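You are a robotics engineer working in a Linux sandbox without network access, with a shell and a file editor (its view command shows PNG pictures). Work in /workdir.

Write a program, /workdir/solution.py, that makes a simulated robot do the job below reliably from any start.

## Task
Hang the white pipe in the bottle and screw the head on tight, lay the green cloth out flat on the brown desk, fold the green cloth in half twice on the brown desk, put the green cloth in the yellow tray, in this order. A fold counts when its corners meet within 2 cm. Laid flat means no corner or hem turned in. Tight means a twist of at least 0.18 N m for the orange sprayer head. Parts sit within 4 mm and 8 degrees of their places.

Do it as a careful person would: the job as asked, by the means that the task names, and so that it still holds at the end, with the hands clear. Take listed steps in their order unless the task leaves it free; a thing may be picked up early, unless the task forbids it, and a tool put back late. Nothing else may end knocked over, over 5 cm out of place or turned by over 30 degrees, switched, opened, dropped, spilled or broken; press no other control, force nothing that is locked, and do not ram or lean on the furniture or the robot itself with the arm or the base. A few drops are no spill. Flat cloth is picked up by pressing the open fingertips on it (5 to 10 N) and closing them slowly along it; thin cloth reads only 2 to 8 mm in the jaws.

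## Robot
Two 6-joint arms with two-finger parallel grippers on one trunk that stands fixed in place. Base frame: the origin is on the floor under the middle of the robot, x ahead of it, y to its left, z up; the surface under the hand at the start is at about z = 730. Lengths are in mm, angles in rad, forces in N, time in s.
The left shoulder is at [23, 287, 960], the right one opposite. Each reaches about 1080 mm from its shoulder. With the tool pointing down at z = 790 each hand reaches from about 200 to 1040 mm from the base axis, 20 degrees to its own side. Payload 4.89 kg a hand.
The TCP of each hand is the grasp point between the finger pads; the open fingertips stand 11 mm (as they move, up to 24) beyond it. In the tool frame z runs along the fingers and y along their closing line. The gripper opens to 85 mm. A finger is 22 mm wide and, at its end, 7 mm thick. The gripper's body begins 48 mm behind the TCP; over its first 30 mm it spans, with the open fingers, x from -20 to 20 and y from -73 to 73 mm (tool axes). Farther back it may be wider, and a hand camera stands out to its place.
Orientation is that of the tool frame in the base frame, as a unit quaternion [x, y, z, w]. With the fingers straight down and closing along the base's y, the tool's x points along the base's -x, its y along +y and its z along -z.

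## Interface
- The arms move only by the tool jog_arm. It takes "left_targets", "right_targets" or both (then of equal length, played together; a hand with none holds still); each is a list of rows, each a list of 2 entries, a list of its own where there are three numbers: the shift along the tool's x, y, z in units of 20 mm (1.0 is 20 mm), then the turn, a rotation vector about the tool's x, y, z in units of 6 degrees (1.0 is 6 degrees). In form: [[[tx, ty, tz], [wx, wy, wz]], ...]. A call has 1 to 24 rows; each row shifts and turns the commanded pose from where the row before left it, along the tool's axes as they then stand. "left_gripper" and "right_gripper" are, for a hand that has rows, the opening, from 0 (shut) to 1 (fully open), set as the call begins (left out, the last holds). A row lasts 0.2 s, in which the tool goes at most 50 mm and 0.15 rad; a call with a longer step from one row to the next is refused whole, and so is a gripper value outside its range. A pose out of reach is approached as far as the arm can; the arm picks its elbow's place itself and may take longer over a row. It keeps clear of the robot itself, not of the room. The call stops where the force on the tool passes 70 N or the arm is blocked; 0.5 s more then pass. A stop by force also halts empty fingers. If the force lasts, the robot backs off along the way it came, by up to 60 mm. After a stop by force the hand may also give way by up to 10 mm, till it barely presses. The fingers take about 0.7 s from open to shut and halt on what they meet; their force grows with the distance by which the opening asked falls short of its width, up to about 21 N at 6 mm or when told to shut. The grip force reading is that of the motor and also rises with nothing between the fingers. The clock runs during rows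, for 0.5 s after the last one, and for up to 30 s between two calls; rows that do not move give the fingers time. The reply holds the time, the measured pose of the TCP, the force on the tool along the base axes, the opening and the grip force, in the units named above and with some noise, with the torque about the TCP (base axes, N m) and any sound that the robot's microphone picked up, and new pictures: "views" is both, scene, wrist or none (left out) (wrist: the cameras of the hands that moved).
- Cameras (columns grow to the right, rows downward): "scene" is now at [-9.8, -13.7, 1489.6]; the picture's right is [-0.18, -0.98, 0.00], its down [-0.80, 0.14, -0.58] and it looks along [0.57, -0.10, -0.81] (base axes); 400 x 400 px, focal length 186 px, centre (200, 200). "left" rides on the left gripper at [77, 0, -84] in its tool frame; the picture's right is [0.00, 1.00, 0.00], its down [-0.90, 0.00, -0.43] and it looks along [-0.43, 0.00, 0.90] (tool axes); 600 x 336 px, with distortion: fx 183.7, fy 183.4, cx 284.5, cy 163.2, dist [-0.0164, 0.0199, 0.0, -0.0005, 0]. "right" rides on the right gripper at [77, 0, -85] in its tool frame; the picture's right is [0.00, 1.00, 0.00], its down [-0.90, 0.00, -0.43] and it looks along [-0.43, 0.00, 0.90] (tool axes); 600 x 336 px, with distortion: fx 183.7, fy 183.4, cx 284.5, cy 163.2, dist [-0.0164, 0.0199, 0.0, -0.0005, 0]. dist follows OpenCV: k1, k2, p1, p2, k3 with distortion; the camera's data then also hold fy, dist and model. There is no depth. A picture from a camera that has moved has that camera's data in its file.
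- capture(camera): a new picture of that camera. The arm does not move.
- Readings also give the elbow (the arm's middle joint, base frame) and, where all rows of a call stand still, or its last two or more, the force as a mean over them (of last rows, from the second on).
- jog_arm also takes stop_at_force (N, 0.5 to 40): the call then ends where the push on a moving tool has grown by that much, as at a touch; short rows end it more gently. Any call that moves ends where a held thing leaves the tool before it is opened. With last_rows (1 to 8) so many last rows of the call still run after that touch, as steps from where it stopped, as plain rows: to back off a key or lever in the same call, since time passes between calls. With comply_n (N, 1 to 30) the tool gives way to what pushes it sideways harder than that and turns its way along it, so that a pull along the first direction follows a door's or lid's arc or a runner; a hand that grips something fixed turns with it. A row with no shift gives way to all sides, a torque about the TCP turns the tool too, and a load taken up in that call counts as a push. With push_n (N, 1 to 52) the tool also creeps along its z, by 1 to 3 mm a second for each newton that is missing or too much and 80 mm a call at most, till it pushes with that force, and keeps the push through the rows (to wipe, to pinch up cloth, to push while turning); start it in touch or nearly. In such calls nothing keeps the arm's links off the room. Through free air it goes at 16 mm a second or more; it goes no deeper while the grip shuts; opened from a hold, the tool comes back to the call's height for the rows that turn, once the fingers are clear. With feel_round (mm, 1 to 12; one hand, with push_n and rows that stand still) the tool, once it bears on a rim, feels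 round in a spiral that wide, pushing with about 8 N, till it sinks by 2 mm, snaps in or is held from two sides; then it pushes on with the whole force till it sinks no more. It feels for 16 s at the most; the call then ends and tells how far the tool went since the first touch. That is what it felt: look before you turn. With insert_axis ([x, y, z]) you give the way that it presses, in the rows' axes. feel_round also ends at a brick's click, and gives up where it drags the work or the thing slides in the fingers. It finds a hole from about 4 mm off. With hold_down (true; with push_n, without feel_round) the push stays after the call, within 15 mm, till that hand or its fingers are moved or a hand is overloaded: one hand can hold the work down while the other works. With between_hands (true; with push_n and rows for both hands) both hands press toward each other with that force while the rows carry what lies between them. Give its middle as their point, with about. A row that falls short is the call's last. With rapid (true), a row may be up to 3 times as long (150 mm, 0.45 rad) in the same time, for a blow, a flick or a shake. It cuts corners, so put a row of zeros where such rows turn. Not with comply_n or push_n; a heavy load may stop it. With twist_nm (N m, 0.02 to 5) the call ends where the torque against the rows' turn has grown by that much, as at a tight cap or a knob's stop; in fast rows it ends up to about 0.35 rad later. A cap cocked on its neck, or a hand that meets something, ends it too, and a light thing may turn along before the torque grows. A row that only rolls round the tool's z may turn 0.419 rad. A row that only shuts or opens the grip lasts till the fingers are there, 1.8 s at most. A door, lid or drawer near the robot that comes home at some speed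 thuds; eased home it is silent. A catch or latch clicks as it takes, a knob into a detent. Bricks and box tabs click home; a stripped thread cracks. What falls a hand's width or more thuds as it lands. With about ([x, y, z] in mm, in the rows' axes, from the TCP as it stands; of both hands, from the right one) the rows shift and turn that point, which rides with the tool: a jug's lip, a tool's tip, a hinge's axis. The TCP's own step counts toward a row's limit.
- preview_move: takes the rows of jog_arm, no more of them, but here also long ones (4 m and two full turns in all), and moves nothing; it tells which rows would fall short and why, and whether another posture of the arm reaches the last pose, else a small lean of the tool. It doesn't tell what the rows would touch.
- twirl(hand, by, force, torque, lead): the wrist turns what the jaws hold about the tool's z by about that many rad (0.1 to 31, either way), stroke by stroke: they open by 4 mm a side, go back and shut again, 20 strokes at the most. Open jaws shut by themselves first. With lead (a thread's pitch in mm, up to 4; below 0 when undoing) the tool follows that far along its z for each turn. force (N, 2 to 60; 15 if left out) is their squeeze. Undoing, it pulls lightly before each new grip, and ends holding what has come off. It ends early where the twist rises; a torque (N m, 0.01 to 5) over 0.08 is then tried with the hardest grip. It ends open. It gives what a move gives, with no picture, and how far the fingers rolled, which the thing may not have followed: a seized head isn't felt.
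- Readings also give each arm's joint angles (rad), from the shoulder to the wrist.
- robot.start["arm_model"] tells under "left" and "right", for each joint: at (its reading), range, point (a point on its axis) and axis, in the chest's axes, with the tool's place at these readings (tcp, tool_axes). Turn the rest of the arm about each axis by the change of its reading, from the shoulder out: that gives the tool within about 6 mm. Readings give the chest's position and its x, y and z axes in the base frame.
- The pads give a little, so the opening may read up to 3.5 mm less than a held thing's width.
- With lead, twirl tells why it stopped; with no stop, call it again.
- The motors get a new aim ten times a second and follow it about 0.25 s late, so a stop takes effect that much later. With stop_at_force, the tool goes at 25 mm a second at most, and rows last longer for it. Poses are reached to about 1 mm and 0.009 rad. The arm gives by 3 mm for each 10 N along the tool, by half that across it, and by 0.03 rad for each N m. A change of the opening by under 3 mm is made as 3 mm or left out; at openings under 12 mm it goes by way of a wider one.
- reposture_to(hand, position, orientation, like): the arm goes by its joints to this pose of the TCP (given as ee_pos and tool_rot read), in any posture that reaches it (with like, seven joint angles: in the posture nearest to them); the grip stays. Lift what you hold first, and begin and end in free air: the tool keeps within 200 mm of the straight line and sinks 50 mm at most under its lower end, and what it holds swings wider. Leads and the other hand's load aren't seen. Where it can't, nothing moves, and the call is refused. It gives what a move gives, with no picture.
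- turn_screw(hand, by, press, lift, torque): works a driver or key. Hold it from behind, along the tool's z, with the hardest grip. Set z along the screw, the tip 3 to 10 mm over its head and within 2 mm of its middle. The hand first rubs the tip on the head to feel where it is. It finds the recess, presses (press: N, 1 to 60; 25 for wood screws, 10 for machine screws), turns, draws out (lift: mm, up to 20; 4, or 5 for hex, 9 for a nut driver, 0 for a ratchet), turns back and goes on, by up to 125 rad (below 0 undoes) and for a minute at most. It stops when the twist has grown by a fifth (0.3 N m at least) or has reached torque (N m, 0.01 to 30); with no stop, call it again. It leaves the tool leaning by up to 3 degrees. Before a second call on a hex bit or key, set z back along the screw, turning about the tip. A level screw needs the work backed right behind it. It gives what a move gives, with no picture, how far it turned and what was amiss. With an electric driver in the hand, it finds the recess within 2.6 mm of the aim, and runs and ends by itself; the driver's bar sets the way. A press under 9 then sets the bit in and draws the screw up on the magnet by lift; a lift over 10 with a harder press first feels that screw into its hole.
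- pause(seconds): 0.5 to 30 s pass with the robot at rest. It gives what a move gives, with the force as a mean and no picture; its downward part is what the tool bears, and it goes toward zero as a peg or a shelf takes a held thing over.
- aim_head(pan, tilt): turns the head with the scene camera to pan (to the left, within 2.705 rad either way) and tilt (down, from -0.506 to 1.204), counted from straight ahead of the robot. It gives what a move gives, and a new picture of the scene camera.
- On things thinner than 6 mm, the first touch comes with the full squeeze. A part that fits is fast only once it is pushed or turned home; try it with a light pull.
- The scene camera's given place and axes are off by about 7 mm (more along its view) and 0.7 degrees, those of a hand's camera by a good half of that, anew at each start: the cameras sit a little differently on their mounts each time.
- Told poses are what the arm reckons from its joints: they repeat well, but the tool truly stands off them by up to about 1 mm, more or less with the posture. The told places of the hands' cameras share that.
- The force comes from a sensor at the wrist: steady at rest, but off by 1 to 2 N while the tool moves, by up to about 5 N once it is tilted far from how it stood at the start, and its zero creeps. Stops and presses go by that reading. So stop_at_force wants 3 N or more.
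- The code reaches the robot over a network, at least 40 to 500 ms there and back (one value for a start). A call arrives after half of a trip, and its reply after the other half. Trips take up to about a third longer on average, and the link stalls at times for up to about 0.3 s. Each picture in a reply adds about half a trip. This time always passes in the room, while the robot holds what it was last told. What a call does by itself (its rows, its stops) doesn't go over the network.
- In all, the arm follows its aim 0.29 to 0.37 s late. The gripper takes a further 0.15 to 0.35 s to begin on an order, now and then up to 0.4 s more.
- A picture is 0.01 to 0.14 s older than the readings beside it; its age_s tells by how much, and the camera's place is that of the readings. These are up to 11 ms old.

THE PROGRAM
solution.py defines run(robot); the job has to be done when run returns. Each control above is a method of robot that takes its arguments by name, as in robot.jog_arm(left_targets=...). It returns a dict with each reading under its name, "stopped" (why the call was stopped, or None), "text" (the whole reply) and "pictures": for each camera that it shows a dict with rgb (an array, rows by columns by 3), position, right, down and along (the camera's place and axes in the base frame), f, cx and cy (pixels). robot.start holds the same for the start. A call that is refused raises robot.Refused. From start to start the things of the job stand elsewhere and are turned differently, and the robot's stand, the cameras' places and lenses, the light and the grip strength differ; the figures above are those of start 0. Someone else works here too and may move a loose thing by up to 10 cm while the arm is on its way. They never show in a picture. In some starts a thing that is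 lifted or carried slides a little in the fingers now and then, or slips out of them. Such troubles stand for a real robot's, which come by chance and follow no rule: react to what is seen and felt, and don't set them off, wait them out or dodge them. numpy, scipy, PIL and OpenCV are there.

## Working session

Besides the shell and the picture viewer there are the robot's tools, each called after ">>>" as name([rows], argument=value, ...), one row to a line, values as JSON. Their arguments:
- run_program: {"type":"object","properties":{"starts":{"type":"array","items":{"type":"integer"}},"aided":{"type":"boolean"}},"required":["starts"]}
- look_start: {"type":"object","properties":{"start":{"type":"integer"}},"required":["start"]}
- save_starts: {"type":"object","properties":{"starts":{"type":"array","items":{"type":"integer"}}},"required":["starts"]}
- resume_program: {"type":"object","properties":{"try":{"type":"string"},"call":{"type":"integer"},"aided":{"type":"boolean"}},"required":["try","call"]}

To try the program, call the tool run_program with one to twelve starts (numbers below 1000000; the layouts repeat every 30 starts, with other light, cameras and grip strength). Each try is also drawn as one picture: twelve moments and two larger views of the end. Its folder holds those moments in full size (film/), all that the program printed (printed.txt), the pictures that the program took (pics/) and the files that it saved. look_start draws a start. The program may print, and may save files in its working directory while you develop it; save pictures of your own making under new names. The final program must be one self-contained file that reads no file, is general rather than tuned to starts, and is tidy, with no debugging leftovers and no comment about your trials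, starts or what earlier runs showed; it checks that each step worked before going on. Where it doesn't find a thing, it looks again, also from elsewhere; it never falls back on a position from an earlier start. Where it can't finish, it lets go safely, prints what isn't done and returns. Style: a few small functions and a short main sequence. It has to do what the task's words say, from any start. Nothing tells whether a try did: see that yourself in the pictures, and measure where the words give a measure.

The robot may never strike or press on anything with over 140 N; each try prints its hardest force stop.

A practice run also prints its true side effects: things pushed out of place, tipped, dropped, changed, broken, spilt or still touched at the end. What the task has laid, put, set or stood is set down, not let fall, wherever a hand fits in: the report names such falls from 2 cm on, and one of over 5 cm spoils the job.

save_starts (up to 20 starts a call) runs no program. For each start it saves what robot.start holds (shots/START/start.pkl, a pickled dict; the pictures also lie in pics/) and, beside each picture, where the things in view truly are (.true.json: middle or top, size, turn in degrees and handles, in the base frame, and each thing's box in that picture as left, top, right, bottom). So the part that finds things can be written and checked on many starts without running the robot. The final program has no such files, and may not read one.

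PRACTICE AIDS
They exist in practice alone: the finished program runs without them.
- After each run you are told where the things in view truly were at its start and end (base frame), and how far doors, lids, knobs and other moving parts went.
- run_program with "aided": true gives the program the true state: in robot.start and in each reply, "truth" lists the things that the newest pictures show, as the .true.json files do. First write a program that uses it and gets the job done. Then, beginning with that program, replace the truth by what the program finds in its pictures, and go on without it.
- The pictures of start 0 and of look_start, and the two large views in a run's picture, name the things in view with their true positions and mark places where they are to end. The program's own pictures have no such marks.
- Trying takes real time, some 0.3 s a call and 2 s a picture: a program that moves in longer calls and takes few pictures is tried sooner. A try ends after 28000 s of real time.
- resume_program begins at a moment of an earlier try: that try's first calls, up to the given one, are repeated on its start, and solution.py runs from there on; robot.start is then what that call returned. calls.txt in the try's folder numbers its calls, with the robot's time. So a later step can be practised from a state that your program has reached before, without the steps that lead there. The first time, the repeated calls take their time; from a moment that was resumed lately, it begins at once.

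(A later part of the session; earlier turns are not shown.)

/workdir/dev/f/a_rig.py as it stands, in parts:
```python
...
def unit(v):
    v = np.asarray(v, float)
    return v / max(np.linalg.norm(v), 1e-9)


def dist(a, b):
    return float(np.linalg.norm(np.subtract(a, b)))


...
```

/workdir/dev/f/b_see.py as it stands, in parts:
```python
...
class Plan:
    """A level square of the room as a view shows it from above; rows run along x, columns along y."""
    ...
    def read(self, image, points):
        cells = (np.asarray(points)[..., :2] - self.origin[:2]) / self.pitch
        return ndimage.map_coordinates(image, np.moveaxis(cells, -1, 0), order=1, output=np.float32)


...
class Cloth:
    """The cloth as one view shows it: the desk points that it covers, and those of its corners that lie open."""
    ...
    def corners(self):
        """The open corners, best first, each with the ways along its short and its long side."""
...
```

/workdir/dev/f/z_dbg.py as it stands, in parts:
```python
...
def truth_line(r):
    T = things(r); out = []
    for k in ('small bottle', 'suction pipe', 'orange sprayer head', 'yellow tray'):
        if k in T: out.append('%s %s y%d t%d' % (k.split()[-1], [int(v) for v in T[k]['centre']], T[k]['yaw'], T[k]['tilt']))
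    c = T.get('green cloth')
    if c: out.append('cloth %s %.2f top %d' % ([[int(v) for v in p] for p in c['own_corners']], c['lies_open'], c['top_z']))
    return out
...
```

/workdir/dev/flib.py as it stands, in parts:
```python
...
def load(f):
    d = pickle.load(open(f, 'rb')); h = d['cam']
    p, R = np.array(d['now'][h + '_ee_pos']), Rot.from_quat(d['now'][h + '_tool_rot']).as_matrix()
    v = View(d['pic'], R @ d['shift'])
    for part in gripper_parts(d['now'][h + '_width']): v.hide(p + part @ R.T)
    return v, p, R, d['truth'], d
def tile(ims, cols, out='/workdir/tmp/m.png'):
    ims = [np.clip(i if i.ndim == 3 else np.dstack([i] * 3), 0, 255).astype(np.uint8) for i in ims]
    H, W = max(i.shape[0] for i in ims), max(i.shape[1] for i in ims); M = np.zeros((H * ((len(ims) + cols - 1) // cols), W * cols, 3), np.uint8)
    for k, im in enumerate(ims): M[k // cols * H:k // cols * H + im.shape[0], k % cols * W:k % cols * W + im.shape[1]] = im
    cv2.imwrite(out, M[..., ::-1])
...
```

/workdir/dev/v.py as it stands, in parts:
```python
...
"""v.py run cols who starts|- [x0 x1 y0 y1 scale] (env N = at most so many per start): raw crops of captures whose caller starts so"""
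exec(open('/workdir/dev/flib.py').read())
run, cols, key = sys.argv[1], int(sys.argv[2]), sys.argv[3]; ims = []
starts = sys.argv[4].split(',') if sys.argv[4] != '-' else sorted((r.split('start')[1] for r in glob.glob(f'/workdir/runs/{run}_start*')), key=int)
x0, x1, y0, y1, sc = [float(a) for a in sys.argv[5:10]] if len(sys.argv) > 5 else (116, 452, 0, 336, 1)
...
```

View /workdir/tmp/m.png

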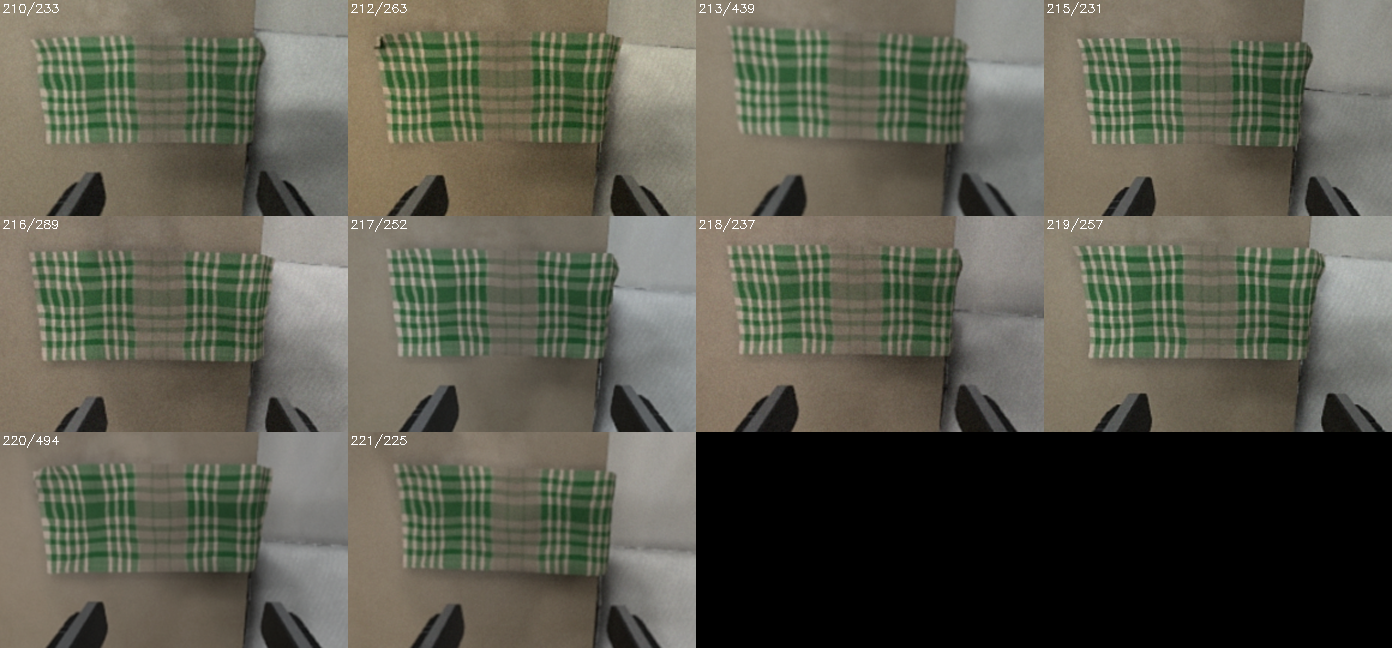

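```bash
cd /workdir/dev; grep -h '! edge' ../runs/049_start*/log.txt | tr '\n' ' '; echo; for s in 213 215 217; do grep -B1 -A7 'clamp<fold_across' ../runs/049_start$s/log.txt | head -14 | cut -c1-200; done; python3 s.py 049 c | sed -e 's/ p[0-9.,]*//g' -e 's/ true / T /g' -e 's/AGAIN.*//' | cut -c1-1100
```

```text
! edge 10.00 ! edge 9.00 ! edge 9.00 ! edge 9.00 ! edge 8.00 ! edge 8.00 ! edge 10.00 ! edge 10.00 ! edge 10.00 ! edge 11.00 
! err -2,-9 0,-6
#440 t1010 clamp<fold_across<put_away_cloth {'left_gripper': 0.52} l [588.6, 561.4, 845.0] F[-1, -1, 0] Tz0.17 w44.5 g0
#441 t1011 settle<clamp<fold_across  l [589.0, 562.0, 744.6] F[-1, 0, 0] Tz0.13 w44.5 g0
#442 t1012 settle<clamp<fold_across  l [588.7, 561.9, 744.4] F[-1, -1, 0] Tz0.16 w44.5 g0
#443 t1015 clamp<fold_across<put_away_cloth {'stop_at_force': 5} l [587.1, 516.2, 744.4] F[-2, 1, 0] Tz0.20 w44.8 g1 stopped in row 9 (left hand): the force on the tool changed by as much as was asked
      = cloth [[497, 223, 737], [500, 231, 731], [519, 512, 698], [526, 526, 721]] 0.49 top 745
#444 t1017 grip<clamp<fold_across {'left_gripper': 0.0} l [587.6, 524.7, 744.2] F[0, 20, 0] Tz0.15 w12.0 g21
      = cloth [[499, 227, 737], [502, 235, 731], [526, 518, 698], [527, 533, 724]] 0.50 top 746
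! w12.0
! AGAIN the strip's end did not come between the jaws
#445 t1019 clear_hands<put_away_cloth {'stop_at_force': 4} l [586.7, 516.3, 765.3] F[-1, -1, 0] Tz0.14 w10.9 g20
      = cloth [[499, 227, 737], [502, 234, 731], [528, 525, 712], [532, 531, 745]] 0.49 top 767
#446 t1020 grip<clear_hands<put_away_cloth {'left_gripper': 0.59} l [586.8, 516.3, 765.3] F[-1, -1, 0] Tz0.13 w49.9 g0
      = cloth [[499, 227, 737], [502, 234, 731], [520, 517, 696], [529, 532, 725]] 0.50 top 754
! err 3,-3 -4,-6
#630 t1619 clamp<fold_across<put_away_cloth {'left_gripper': 0.52} l [590.1, 522.5, 845.6] F[2, -1, -1] Tz-0.35 w44.4 g0
#631 t1621 settle<clamp<fold_across  l [590.2, 521.9, 744.1] F[3, 0, -1] Tz-0.36 w44.4 g0
#632 t1622 settle<clamp<fold_across  l [590.3, 521.8, 744.9] F[2, -1, -1] Tz-0.32 w44.4 g0
#633 t1625 clamp<fold_across<put_away_cloth {'stop_at_force': 5} l [589.3, 472.2, 743.8] F[3, 0, -1] Tz-0.41 w44.4 g0
      = cloth [[520, 472, 697], [515, 481, 728], [509, 173, 743], [510, 180, 732]] 0.49 top 745
#634 t1628 grip<clamp<fold_across {'left_gripper': 0.0} l [589.8, 477.7, 743.5] F[3, 12, -1] Tz-0.42 w4.8 g29
      = cloth [[527, 467, 699], [518, 483, 732], [509, 174, 742], [510, 181, 732]] 0.50 top 748
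! w4.8
! AGAIN the strip's end did not come between the jaws
! TROUBLE the strip's end did not come between the jaws
#635 t1629 clear_hands {'stop_at_force': 4} l [590.2, 477.3, 748.9] F[2, 0, 0] Tz-0.29 w2.4 g28 stopped in row 2 (left hand): the force on the tool changed by as much as was asked; the commanded pose 
      = cloth [[535, 469, 700], [520, 483, 730], [508, 174, 742], [509, 181, 732]] 0.50 top 752
#636 t1632 grip<clear_hands {'left_gripper': 0.59} l [590.3, 477.2, 748.1] F[2, 0, 0] Tz-0.30 w49.9 g0
! err 6,-3 0,-1
#398 t850 clamp<fold_across<put_away_cloth {'left_gripper': 0.52} l [571.9, 619.1, 845.3] F[4, 4, 4] Tz-0.56 w44.1 g0
#399 t851 settle<clamp<fold_across  l [571.2, 619.7, 744.1] F[4, 3, 4] Tz-0.52 w44.1 g0
#400 t852 settle<clamp<fold_across  l [570.3, 618.9, 744.0] F[4, 3, 4] Tz-0.63 w44.1 g0
#401 t855 clamp<fold_across<put_away_cloth {'stop_at_force': 5} l [568.9, 570.0, 744.7] F[4, 3, 4] Tz-0.55 w44.1 g0
      = cloth [[489, 273, 732], [489, 274, 731], [496, 568, 699], [495, 577, 709]] 0.48 top 737
#402 t857 grip<clamp<fold_across {'left_gripper': 0.0} l [569.6, 578.2, 745.1] F[4, 23, 4] Tz-0.53 w6.1 g36
      = cloth [[490, 278, 732], [489, 279, 731], [504, 572, 698], [500, 576, 703]] 0.47 top 740
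! w6.1
! AGAIN the strip's end did not come between the jaws
! TROUBLE the strip's end did not come between the jaws
#403 t858 clear_hands {'stop_at_force': 4} l [569.6, 577.7, 747.8] F[4, 3, 6] Tz-0.54 w3.4 g36 stopped in row 2 (left hand): the force on the tool changed by as much as was asked; the commanded pose n
      = cloth [[489, 280, 733], [489, 280, 731], [511, 567, 707], [508, 579, 709]] 0.48 top 747
#404 t860 grip<clear_hands {'left_gripper': 0.59} l [569.3, 577.9, 747.6] F[3, 3, 4] Tz-0.49 w49.8 g0
210: 140 edge 10 clean hem S331 B1 S277 [267x310 g17 a88] o94 [274x308 g12 a92] o97 fits 76 79 79 80 in -1 -11 11 1 sides 283 275 301 308 T 271 264 307 303 408 402 z 1 12 10 5 brush 2 fits 77 78 82 81 in -2 -11 11 2 sides 283 274 303 309 T 271 264 308 303 408 403 z 1 12 8 5 fits 81 81 83 82 in -3 -8 8 3 sides 283 274 305 308 T 273 264 309 304 409 405 z 1 10 7 5 |#219 S282 F1 7/12 [138x291 g16] over11 
211: 
212: 129 edge 9 hem S262 B1 S249 [254x292 g56 a64] o68 [254x292 g56 a64] o68 S219 [309x273 g28 a92] o98 [310x274 g29 a92] o98 S238 [310x277 g25 a93] o98 [313x276 g9 a95] o100 fits 80 80 74 82 in 1 3 -3 -1 sides 279 282 314 313 T 273 260 304 314 414 403 z 14 7 24 6 fits 83 83 78 82 in 0 1 -1 0 sides 279 280 314 313 T 274 256 302 314 416 396 z 9 5 17 6 |#248 S282 F1 25/31 [138x297 g17] over13 
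213: 131 edge 9 clean hem S308 B0 S225 [307x272 g19 a91] o98 [312x274 g14 a92] o99 fits 58 82 85 86 in 14 10 -10 -14 sides 261 278 313 316 T 268 270 314 312 412 413 z 1 1 5 1 brush 0 fits 0 0 0 0 in 0 0 0 0 sides 276 276 314 314 T 266 270 313 310 409 412 z 1 1 6 1 brush 0 fits 0 0 0 0 in 0 0 0 0 sides 276 276 314 314 T 269 269 314 310 412 411 z 1 1 6 1 REACH#218 S238 [304x276 g26 a90] o97 [310x276 g25 a92] o99 S238 [287x276 g21 a82] o88 [284x276 g21 a85] o92 REACH#269 S238 [302x274 g16 a90] o97 [313x275 g23 a93] o100 clean hem S350 B0 S225 [310x277 g23 a90] o97 [310x277 g23 a91] o99 REACH#344 S238 [307x279 g22 a92] o99 [319x275 g24 a93] o100 S238 [282x276 g17 a84] o90 [282x276 g17 a84] o90 REACH#387 S238 [309x274 g18 a92] o98 [312x276 g13 a94] o100 fits 81 82 64 76 in 7 0 0 -7 sides 277 282 311 316 T 270 271 307 308 399 420 z 9 1 6 15 brush 2 fits 81 86 67 77 in 5 0 0 -5 sides 280 283 311 315 T 270 271 308 308 399 421 z 9 1 5 15 fits 80 86 71 61 in -5 7 -7 5 sides 280 282 311 303 T 270 273 308 308 399 422 z 9 1 4 14 |#425 S282 F1 10/23 [138x306 g17] over19 err -2,-9 0,-6 w12.0 
214: 
215: 136 edge 9 clean hem S333 B1 S276 [268x310 g12 a90] o97 [276x310 g14 a92] o100 fits 77 84 69 81 in 2 -4 4 -2 sides 283 281 299 303 T 273 267 307 303 405 409 z 1 1 8 9 brush 2 fits 77 84 76 81 in 0 -2 2 0 sides 283 281 303 304 T 273 268 310 303 405 412 z 1 1 4 9 fits 82 85 80 82 in -2 0 0 2 sides 280 279 305 304 T 274 267 311 303 405 412 z 1 1 2 9 |#217 S282 F1 7/16 [138x293 g11] over13 
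216: 129 edge 8 clean B0 S286 B1 S278 [237x312 g31 a79] o83 [237x312 g31 a79] o83 REACH#187 S192 [296x272 g53 a85] o88 [296x272 g53 a85] o88 S238 [284x272 g7 a85] o89 [285x274 g8 a86] o89 REACH#235 S238 [309x279 g15 a92] o98 [314x277 g12 a95] o100 fits 86 85 70 67 in -6 6 -6 6 sides 281 281 315 307 T 276 270 311 305 413 410 z 8 11 11 3 brush 3 fits 85 86 74 76 in 6 -8 8 -6 sides 281 280 300 309 T 276 271 311 309 416 410 z 8 11 11 1 fits 86 86 74 76 in 7 -8 8 -7 sides 280 279 300 311 T 276 271 311 311 417 411 z 8 10 10 1 |#273 S271 F1 8/21 [140x296 g13] over13 
217: 165 edge 8 clean B0 S286 B1 SLIP#203 S269 [271x307 g19 a88] o94 [274x308 g11 a92] o99 fits 79 86 76 85 in 1 -5 5 -1 sides 280 277 308 313 T 273 273 308 311 413 412 z 1 1 1 2 fits 81 86 76 84 in 0 -5 5 0 sides 281 277 309 312 T 274 272 309 311 413 413 z 1 1 1 2 |#238 S282 F1 4/12 [138x291 g17] over13 
218: 142 edge 10 clean hem S345 B1 S276 [260x314 g14 a88] o94 [276x312 g12 a94] o97 fits 75 79 69 84 in 6 -6 6 -6 sides 283 283 303 312 T 273 269 309 311 413 410 z 1 10 1 6 brush 2 fits 76 80 76 84 in 2 -5 5 -2 sides 283 281 308 313 T 273 272 309 311 413 412 z 1 10 1 6 fits 82 81 76 83 in 2 -3 3 -2 sides 281 281 310 313 T 273 272 310 310 413 412 z 1 8 1 6 |#223 S282 F1 5/11 [140x288 g13] over9 
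219: 122 edge 10 clean hem S342 B1 S277 [262x306 g11 a87] o91 [274x308 g12 a92] o99 fits 76 85 71 86 in 4 -11 11 -4 sides 284 279 302 312 T 272 268 306 310 414 405 z 1 8 14 1 brush 2 fits 0 0 0 0 in 0 0 0 0 sides 276 276 314 314 T 269 271 312 306 410 411 z 1 8 10 1 brush 3 fits 0 0 0 0 in 0 0 0 0 sides 276 276 314 314 T 269 271 312 308 411 411 z 1 8 10 1 S276 [273x310 g10 a92] o98 [276x309 g8 a94] o100 fits 80 82 81 76 in 2 3 -3 -2 sides 282 285 309 308 T 273 268 313 312 413 414 z 1 7 12 1 fits 80 83 82 80 in 2 0 0 -2 sides 281 282 310 311 T 274 269 313 312 414 414 z 1 4 11 1 |#243 S282 F1 7/16 [138x294 g20] over17 
220: 128 edge 10 B1 S289 B0 REACH#165 MEET#165 REACH#166 MEET#166 REACH#167 MEET#167 B1 S298 B0 REACH#190 MEET#190 REACH#191 MEET#191 REACH#192 MEET#192 B1 S324 B1 S287 [220x306 g105 a54] o59 [220x306 g105 a54] o59 S264 [253x307 g24 a80] o87 [253x307 g24 a80] o87 S276 [240x312 g14 a82] o87 [240x312 g14 a82] o87 S276 [270x312 g26 a90] o96 [276x314 g21 a94] o99 clean B1 S289 B0 REACH#331 S237 [308x273 g16 a92] o99 [308x273 g14 a93] o99 fits 84 86 80 60 in -6 8 -8 6 sides 279 280 310 300 T 267 262 306 307 389 419 z 13 2 9 21 brush 3 fits 0 0 0 0 in 0 0 0 0 sides 276 276 314 314 T 267 265 304 309 393 418 z 13 2 9 20 brush 0 fits 0 0 0 0 in 0 0 0 0 sides 276 276 314 314 T 267 265 304 309 393 418 z 13 2 9 20 S238 [306x274 g16 a91] o96 [310x274 g13 a93] o100 fits 79 62 87 69 in -10 13 -13 10 sides 281 284 312 296 T 262 270 309 301 392 416 z 15 6 6 20 brush 1 fits 78 69 86 52 in -11 -8 8 11 sides 281 268 311 309 T 263 270 309 303 392 418 z 15 5 6 20 brush 3 fits 78 70 86 70 in -9 13 -13 9 sides 280 283 312 296 T 263 272 309 305 395 418 z 15 5 6 19 S238 [286x276 g18 a85] o90 [292x274 g23 a86]
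221: 128 edge 11 clean hem S331 B0 REACH#172 S247 [298x270 g23 a85] o90 [313x272 g16 a92] o99 fits 83 77 75 77 in -11 8 -8 11 sides 280 278 310 297 T 263 268 313 295 414 393 z 1 1 14 1 brush 3 fits 84 77 75 78 in -10 8 -8 10 sides 280 278 310 298 T 263 268 313 295 414 393 z 1 1 14 1 fits 85 79 79 79 in -2 0 0 2 sides 279 278 311 310 T 264 270 315 298 415 398 z 1 1 6 1 |#210 REACH#219 MEET#219 S282 F1 6/15 [140x286 g14] over9 
```

```bash
cd /workdir/dev; cat > cv.py <<'E'
#!/usr/bin/env python3
"""cv.py run cols [starts]: close top views of corners in the inspect captures (first inspection of each series)"""
exec(open('/workdir/dev/flib.py').read())
run, cols = sys.argv[1], int(sys.argv[2]); ims = []
for r in sorted(glob.glob(f'/workdir/runs/{run}_start*'), key=lambda r: int(r.split('start')[1])):
    s = r.split('start')[1]
    if len(sys.argv) > 3 and s not in sys.argv[3].split(','): continue
    fs = [f for f in sorted(glob.glob(r + '/c*.pkl'), key=lambda f: int(f.split('/c')[-1][:-4]))]
    who = [pickle.load(open(f, 'rb'))['who'] for f in fs]; n = 0
    for i, f in enumerate(fs):
        if not who[i].startswith('inspect') or (who[i - 2].startswith('inspect') and who[i - 1].startswith('inspect')): continue
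        n += 1
        if n > int(os.environ.get('N', 2)): break
        v, p, R, T, d = load(f); K = np.array(T['green cloth']['own_corners'], float); cs = Cloth(v, p).corners()
        for k in sorted(np.argsort(np.linalg.norm(K[:, :2] - p[:2], axis=1))[:2]):
            m = K[k] + 22 * unit(K.mean(0) - K[k]); P = Plan(v, m, 48, 732, 0.6)
            im = np.ascontiguousarray(np.clip(P.rgb[::-1, ::-1] * 115 / max(np.median(v.rgb), 30), 0, 255).astype(np.uint8))
            px = lambda q: (int((m[1] + 48 - q[1]) / .6), int((m[0] + 48 - q[0]) / .6))
            cv2.circle(im, px(K[k]), 2, (255, 0, 0), -1); c = min(cs, key=lambda c: dist(c.place, K[k])); cv2.circle(im, px(c.place), 3, (0, 0, 255), 1)
            cv2.putText(im, '%s/%s k%d f%d z%d' % (s, f.split('/c')[-1][:-4], k, c.fit * 100, K[k, 2] - 730), (2, 10), 0, .35, (255, 255, 255)); ims.append(im)
tile(ims, cols)
E
python3 cv.py 049 8
```

```text
(no output)
```

View /workdir/tmp/m.png

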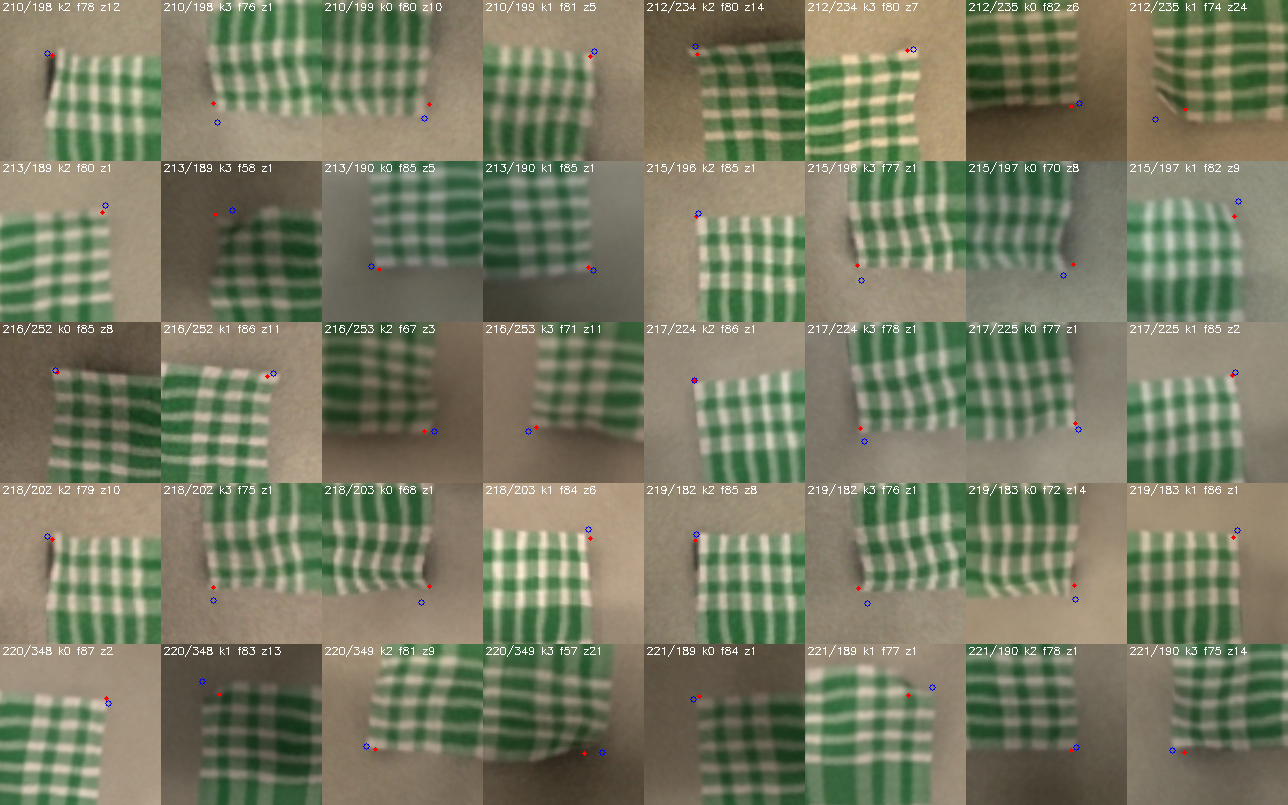

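```bash
cd /workdir/dev; wc -l f/*.py; cat f/a_rig.py
```

```text
  209 f/a_rig.py
  310 f/b_see.py
  307 f/c_bottle.py
  439 f/d_cloth.py
   61 f/e_main.py
   11 f/x_reach.py
   83 f/z_dbg.py
 1420 total
"""Puts the spray bottle together, then lays the cloth flat, folds it twice and puts it in the tray."""
from collections import namedtuple
from itertools import combinations

import cv2
import numpy as np
from scipy import ndimage
from scipy.spatial.transform import Rotation as Rot

X, Y, UP = np.eye(3)
HANDS = ("left", "right")
SIDE = {"left": 1, "right": -1}
STILL = [[0, 0, 0], [0, 0, 0]]
CAMERA_AT = np.array([77.0, 0.0, -84.5])
CAMERA_PITCH = 0.444
FINGERTIP = 25.0
DESK = 730.0
TOUCH = DESK + FINGERTIP


class Trouble(Exception):
    """A step that could not be done."""


# ---- Geometry

def unit(v):
    v = np.asarray(v, float)
    return v / max(np.linalg.norm(v), 1e-9)


def dist(a, b):
    return float(np.linalg.norm(np.subtract(a, b)))


def way(angle):
    return np.array([np.cos(angle), np.sin(angle), 0.0])


def bearing(v):
    return float(np.arctan2(v[1], v[0]))


def normal(direction):
    return np.cross(UP, direction)


def wrap(angle):
    return (angle + np.pi) % (2 * np.pi) - np.pi


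def at(p, z):
    return np.array([p[0], p[1], z], float)


def turn(rotvec):
    return Rot.from_rotvec(rotvec).as_matrix()


def lattice(*axes):
    return np.stack(np.meshgrid(*axes, indexing="ij"), -1).reshape(-1, len(axes))


def tool_down(heading, lean=(0, 0, 0)):
    """Fingers down, camera towards `heading`; the wrist then leans over by the level vector `lean` (rad)."""
    return turn(np.cross(UP, lean)) @ np.column_stack([way(heading), -way(heading + np.pi / 2), -UP])


def heading_and_lean(R):
    """The inverse of tool_down."""
    back = -R[:, 2]
    lean = unit(back * [1, 1, 0]) * np.arccos(np.clip(back[2], -1, 1))
    return bearing(turn(-np.cross(UP, lean)) @ R[:, 0]), lean


def across(direction, prefer=np.pi):
    """Fingers down, the jaws closing along a level direction, the camera near the heading `prefer`."""
    heading = bearing(direction) + np.pi / 2
    return tool_down(min((heading, heading + np.pi), key=lambda h: abs(wrap(h - prefer))))


def turned(R, was, becomes):
    return turn(UP * wrap(bearing(becomes) - bearing(was))) @ R


def tip_pose(tip, R):
    return tip - FINGERTIP * R[:, 2], R


def camera_pose(eye, heading, pitch=0.0):
    """The tool pose that puts its camera at `eye`, looking `pitch` away from straight down."""
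    R = tool_down(heading, way(heading) * (pitch - CAMERA_PITCH))
    return np.asarray(eye, float) - R @ CAMERA_AT, R


# ---- Moving

BASE = {hand: np.array([60.0, 420.0 * SIDE[hand], 960.0]) for hand in HANDS}
PARK = {"left": (np.array([430, 480, 1100]), tool_down(np.pi)), "right": (np.array([400, -140, 1100]), tool_down(np.pi))}
Posture = namedtuple("Posture", "stretch bend roll")


def posture(hand, p, R):
    """How far the arm stretches for a tool pose, and its last two joint angles."""
    wrist = p - 242 * R[:, 2] - BASE[hand]
    sideways = normal(way(bearing(wrist) + SIDE[hand] * np.arcsin(min(134 / np.hypot(*wrist[:2]), 1))))
    link = unit(np.cross(R[:, 2], sideways))
    return Posture(dist(wrist + 127 * SIDE[hand] * sideways, 100 * link), np.arccos(np.clip(R[:, 2] @ sideways, -1, 1)),
                   np.arctan2(np.cross(-link, R[:, 0]) @ R[:, 2], -link @ R[:, 0]))


def reachable(hand, p, R):
    stretch, bend, roll = posture(hand, p, R)
    return 230 < stretch < 800 and 0.3 < bend < np.pi - 0.3 and abs(roll) < 2.95


def glide(hand, start, end, n):
    """n poses from start to end, rolling the way that keeps the wrist inside its range."""
    (p0, R0), (p1, R1) = start, end
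    (h0, lean0), (h1, lean1) = heading_and_lean(R0), heading_and_lean(R1)
    roll = posture(hand, p0, R0).roll - posture(hand, p1, R1).roll
    h1 = h0 + roll + wrap(h1 - h0 - roll)
    return [(p0 + (p1 - p0) * s, tool_down(h0 + (h1 - h0) * s, lean0 + (lean1 - lean0) * s))
            for s in np.arange(1, n + 1) / n]


def to_rows(poses):
    return [[(R0.T @ (p1 - p0) / 20).tolist(), (Rot.from_matrix(R0.T @ R1).as_rotvec(degrees=True) / 6).tolist()]
            for (p0, R0), (p1, R1) in zip(poses, poses[1:])]


class Rig:
    """The robot with its newest readings, moved by poses in the base frame."""

    def __init__(self, robot):
        self.robot, self.now = robot, robot.start
        self.camera_shift = {h: camera_error(View(robot.start["pictures"][h]), *self.pose(h)) for h in HANDS}

    def pose(self, hand):
        return np.array(self.now[hand + "_ee_pos"]), Rot.from_quat(self.now[hand + "_tool_rot"]).as_matrix()

    def place(self, hand):
        return self.pose(hand)[0]

    def width(self, hand):
        return self.now[hand + "_width"]

    def jog(self, rows, grip=None, **options):
        """Plays {hand: rows} with the jaws opened to `grip` mm; tells whether the rows ran to their end."""
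        if grip is not None:
            options.update({hand + "_gripper": grip / 85 for hand in rows})
        for first in range(0, max(map(len, rows.values())), 24):
            self.now = self.robot.jog_arm(**{h + "_targets": r[first:first + 24] for h, r in rows.items()}, **options)
            if self.now["stopped"]:
                return False
        return True

    def travel(self, routes, step=40, **options):
        """Moves the hands together through {hand: [(position, rotation or None), ...]}, `step` mm a row."""
        poses = {hand: [self.pose(hand)] for hand in routes}
        for goals in zip(*routes.values()):
            legs, n = {}, 1
            for hand, (p, R) in zip(routes, goals):
                start = poses[hand][-1]
                legs[hand] = start, (np.asarray(p, float), start[1] if R is None else R)
                shift, spin = 12 * np.linalg.norm(to_rows([start] + glide(hand, *legs[hand], 12)), axis=2).max(axis=0)
                n = max(n, int(np.ceil(max(shift * 20 / step, spin / 1.35))))
            for hand in routes:
                poses[hand] += glide(hand, *legs[hand], n)
        return self.jog({hand: to_rows(poses[hand]) for hand in routes}, **options)

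    def go(self, hand, p, R=None, **options):
        return self.travel({hand: [(p, R)]}, **options)

    def settle(self, hand, p, R, grip=None):
        """Goes to a pose and takes out what is left of the error."""
        self.go(hand, p, R, grip=grip)
        self.go(hand, p, R)

    def shift(self, hands, by, **options):
        return self.travel({h: [(self.place(h) + by, None)] for h in hands}, **options)

    def withdraw(self, hand, mm, **options):
        self.shift([hand], -mm * self.pose(hand)[1][:, 2], **options)

    def park(self, hand):
        if dist(self.place(hand), PARK[hand][0]) > 10:
            self.go(hand, *PARK[hand])

    def grip(self, hand, mm, rows=2):
        self.jog({hand: [STILL] * rows}, mm)
        return self.width(hand)

    def let_go(self, hands, opening=50):
        self.jog({h: [STILL] * 2 for h in hands}, opening)
        self.shift(hands, 90 * UP)

    def look(self, hand):
        p, R = self.pose(hand)
        view = View(self.robot.capture(camera=hand)["pictures"][hand], R @ self.camera_shift[hand])
        for part in gripper_parts(self.width(hand)):
            view.hide(p + part @ R.T)
        return view

    def look_from(self, hand, eye, heading=np.pi, pitch=0.25):
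        self.go(hand, *camera_pose(eye, heading, pitch), grip=85)
        return self.look(hand)
```

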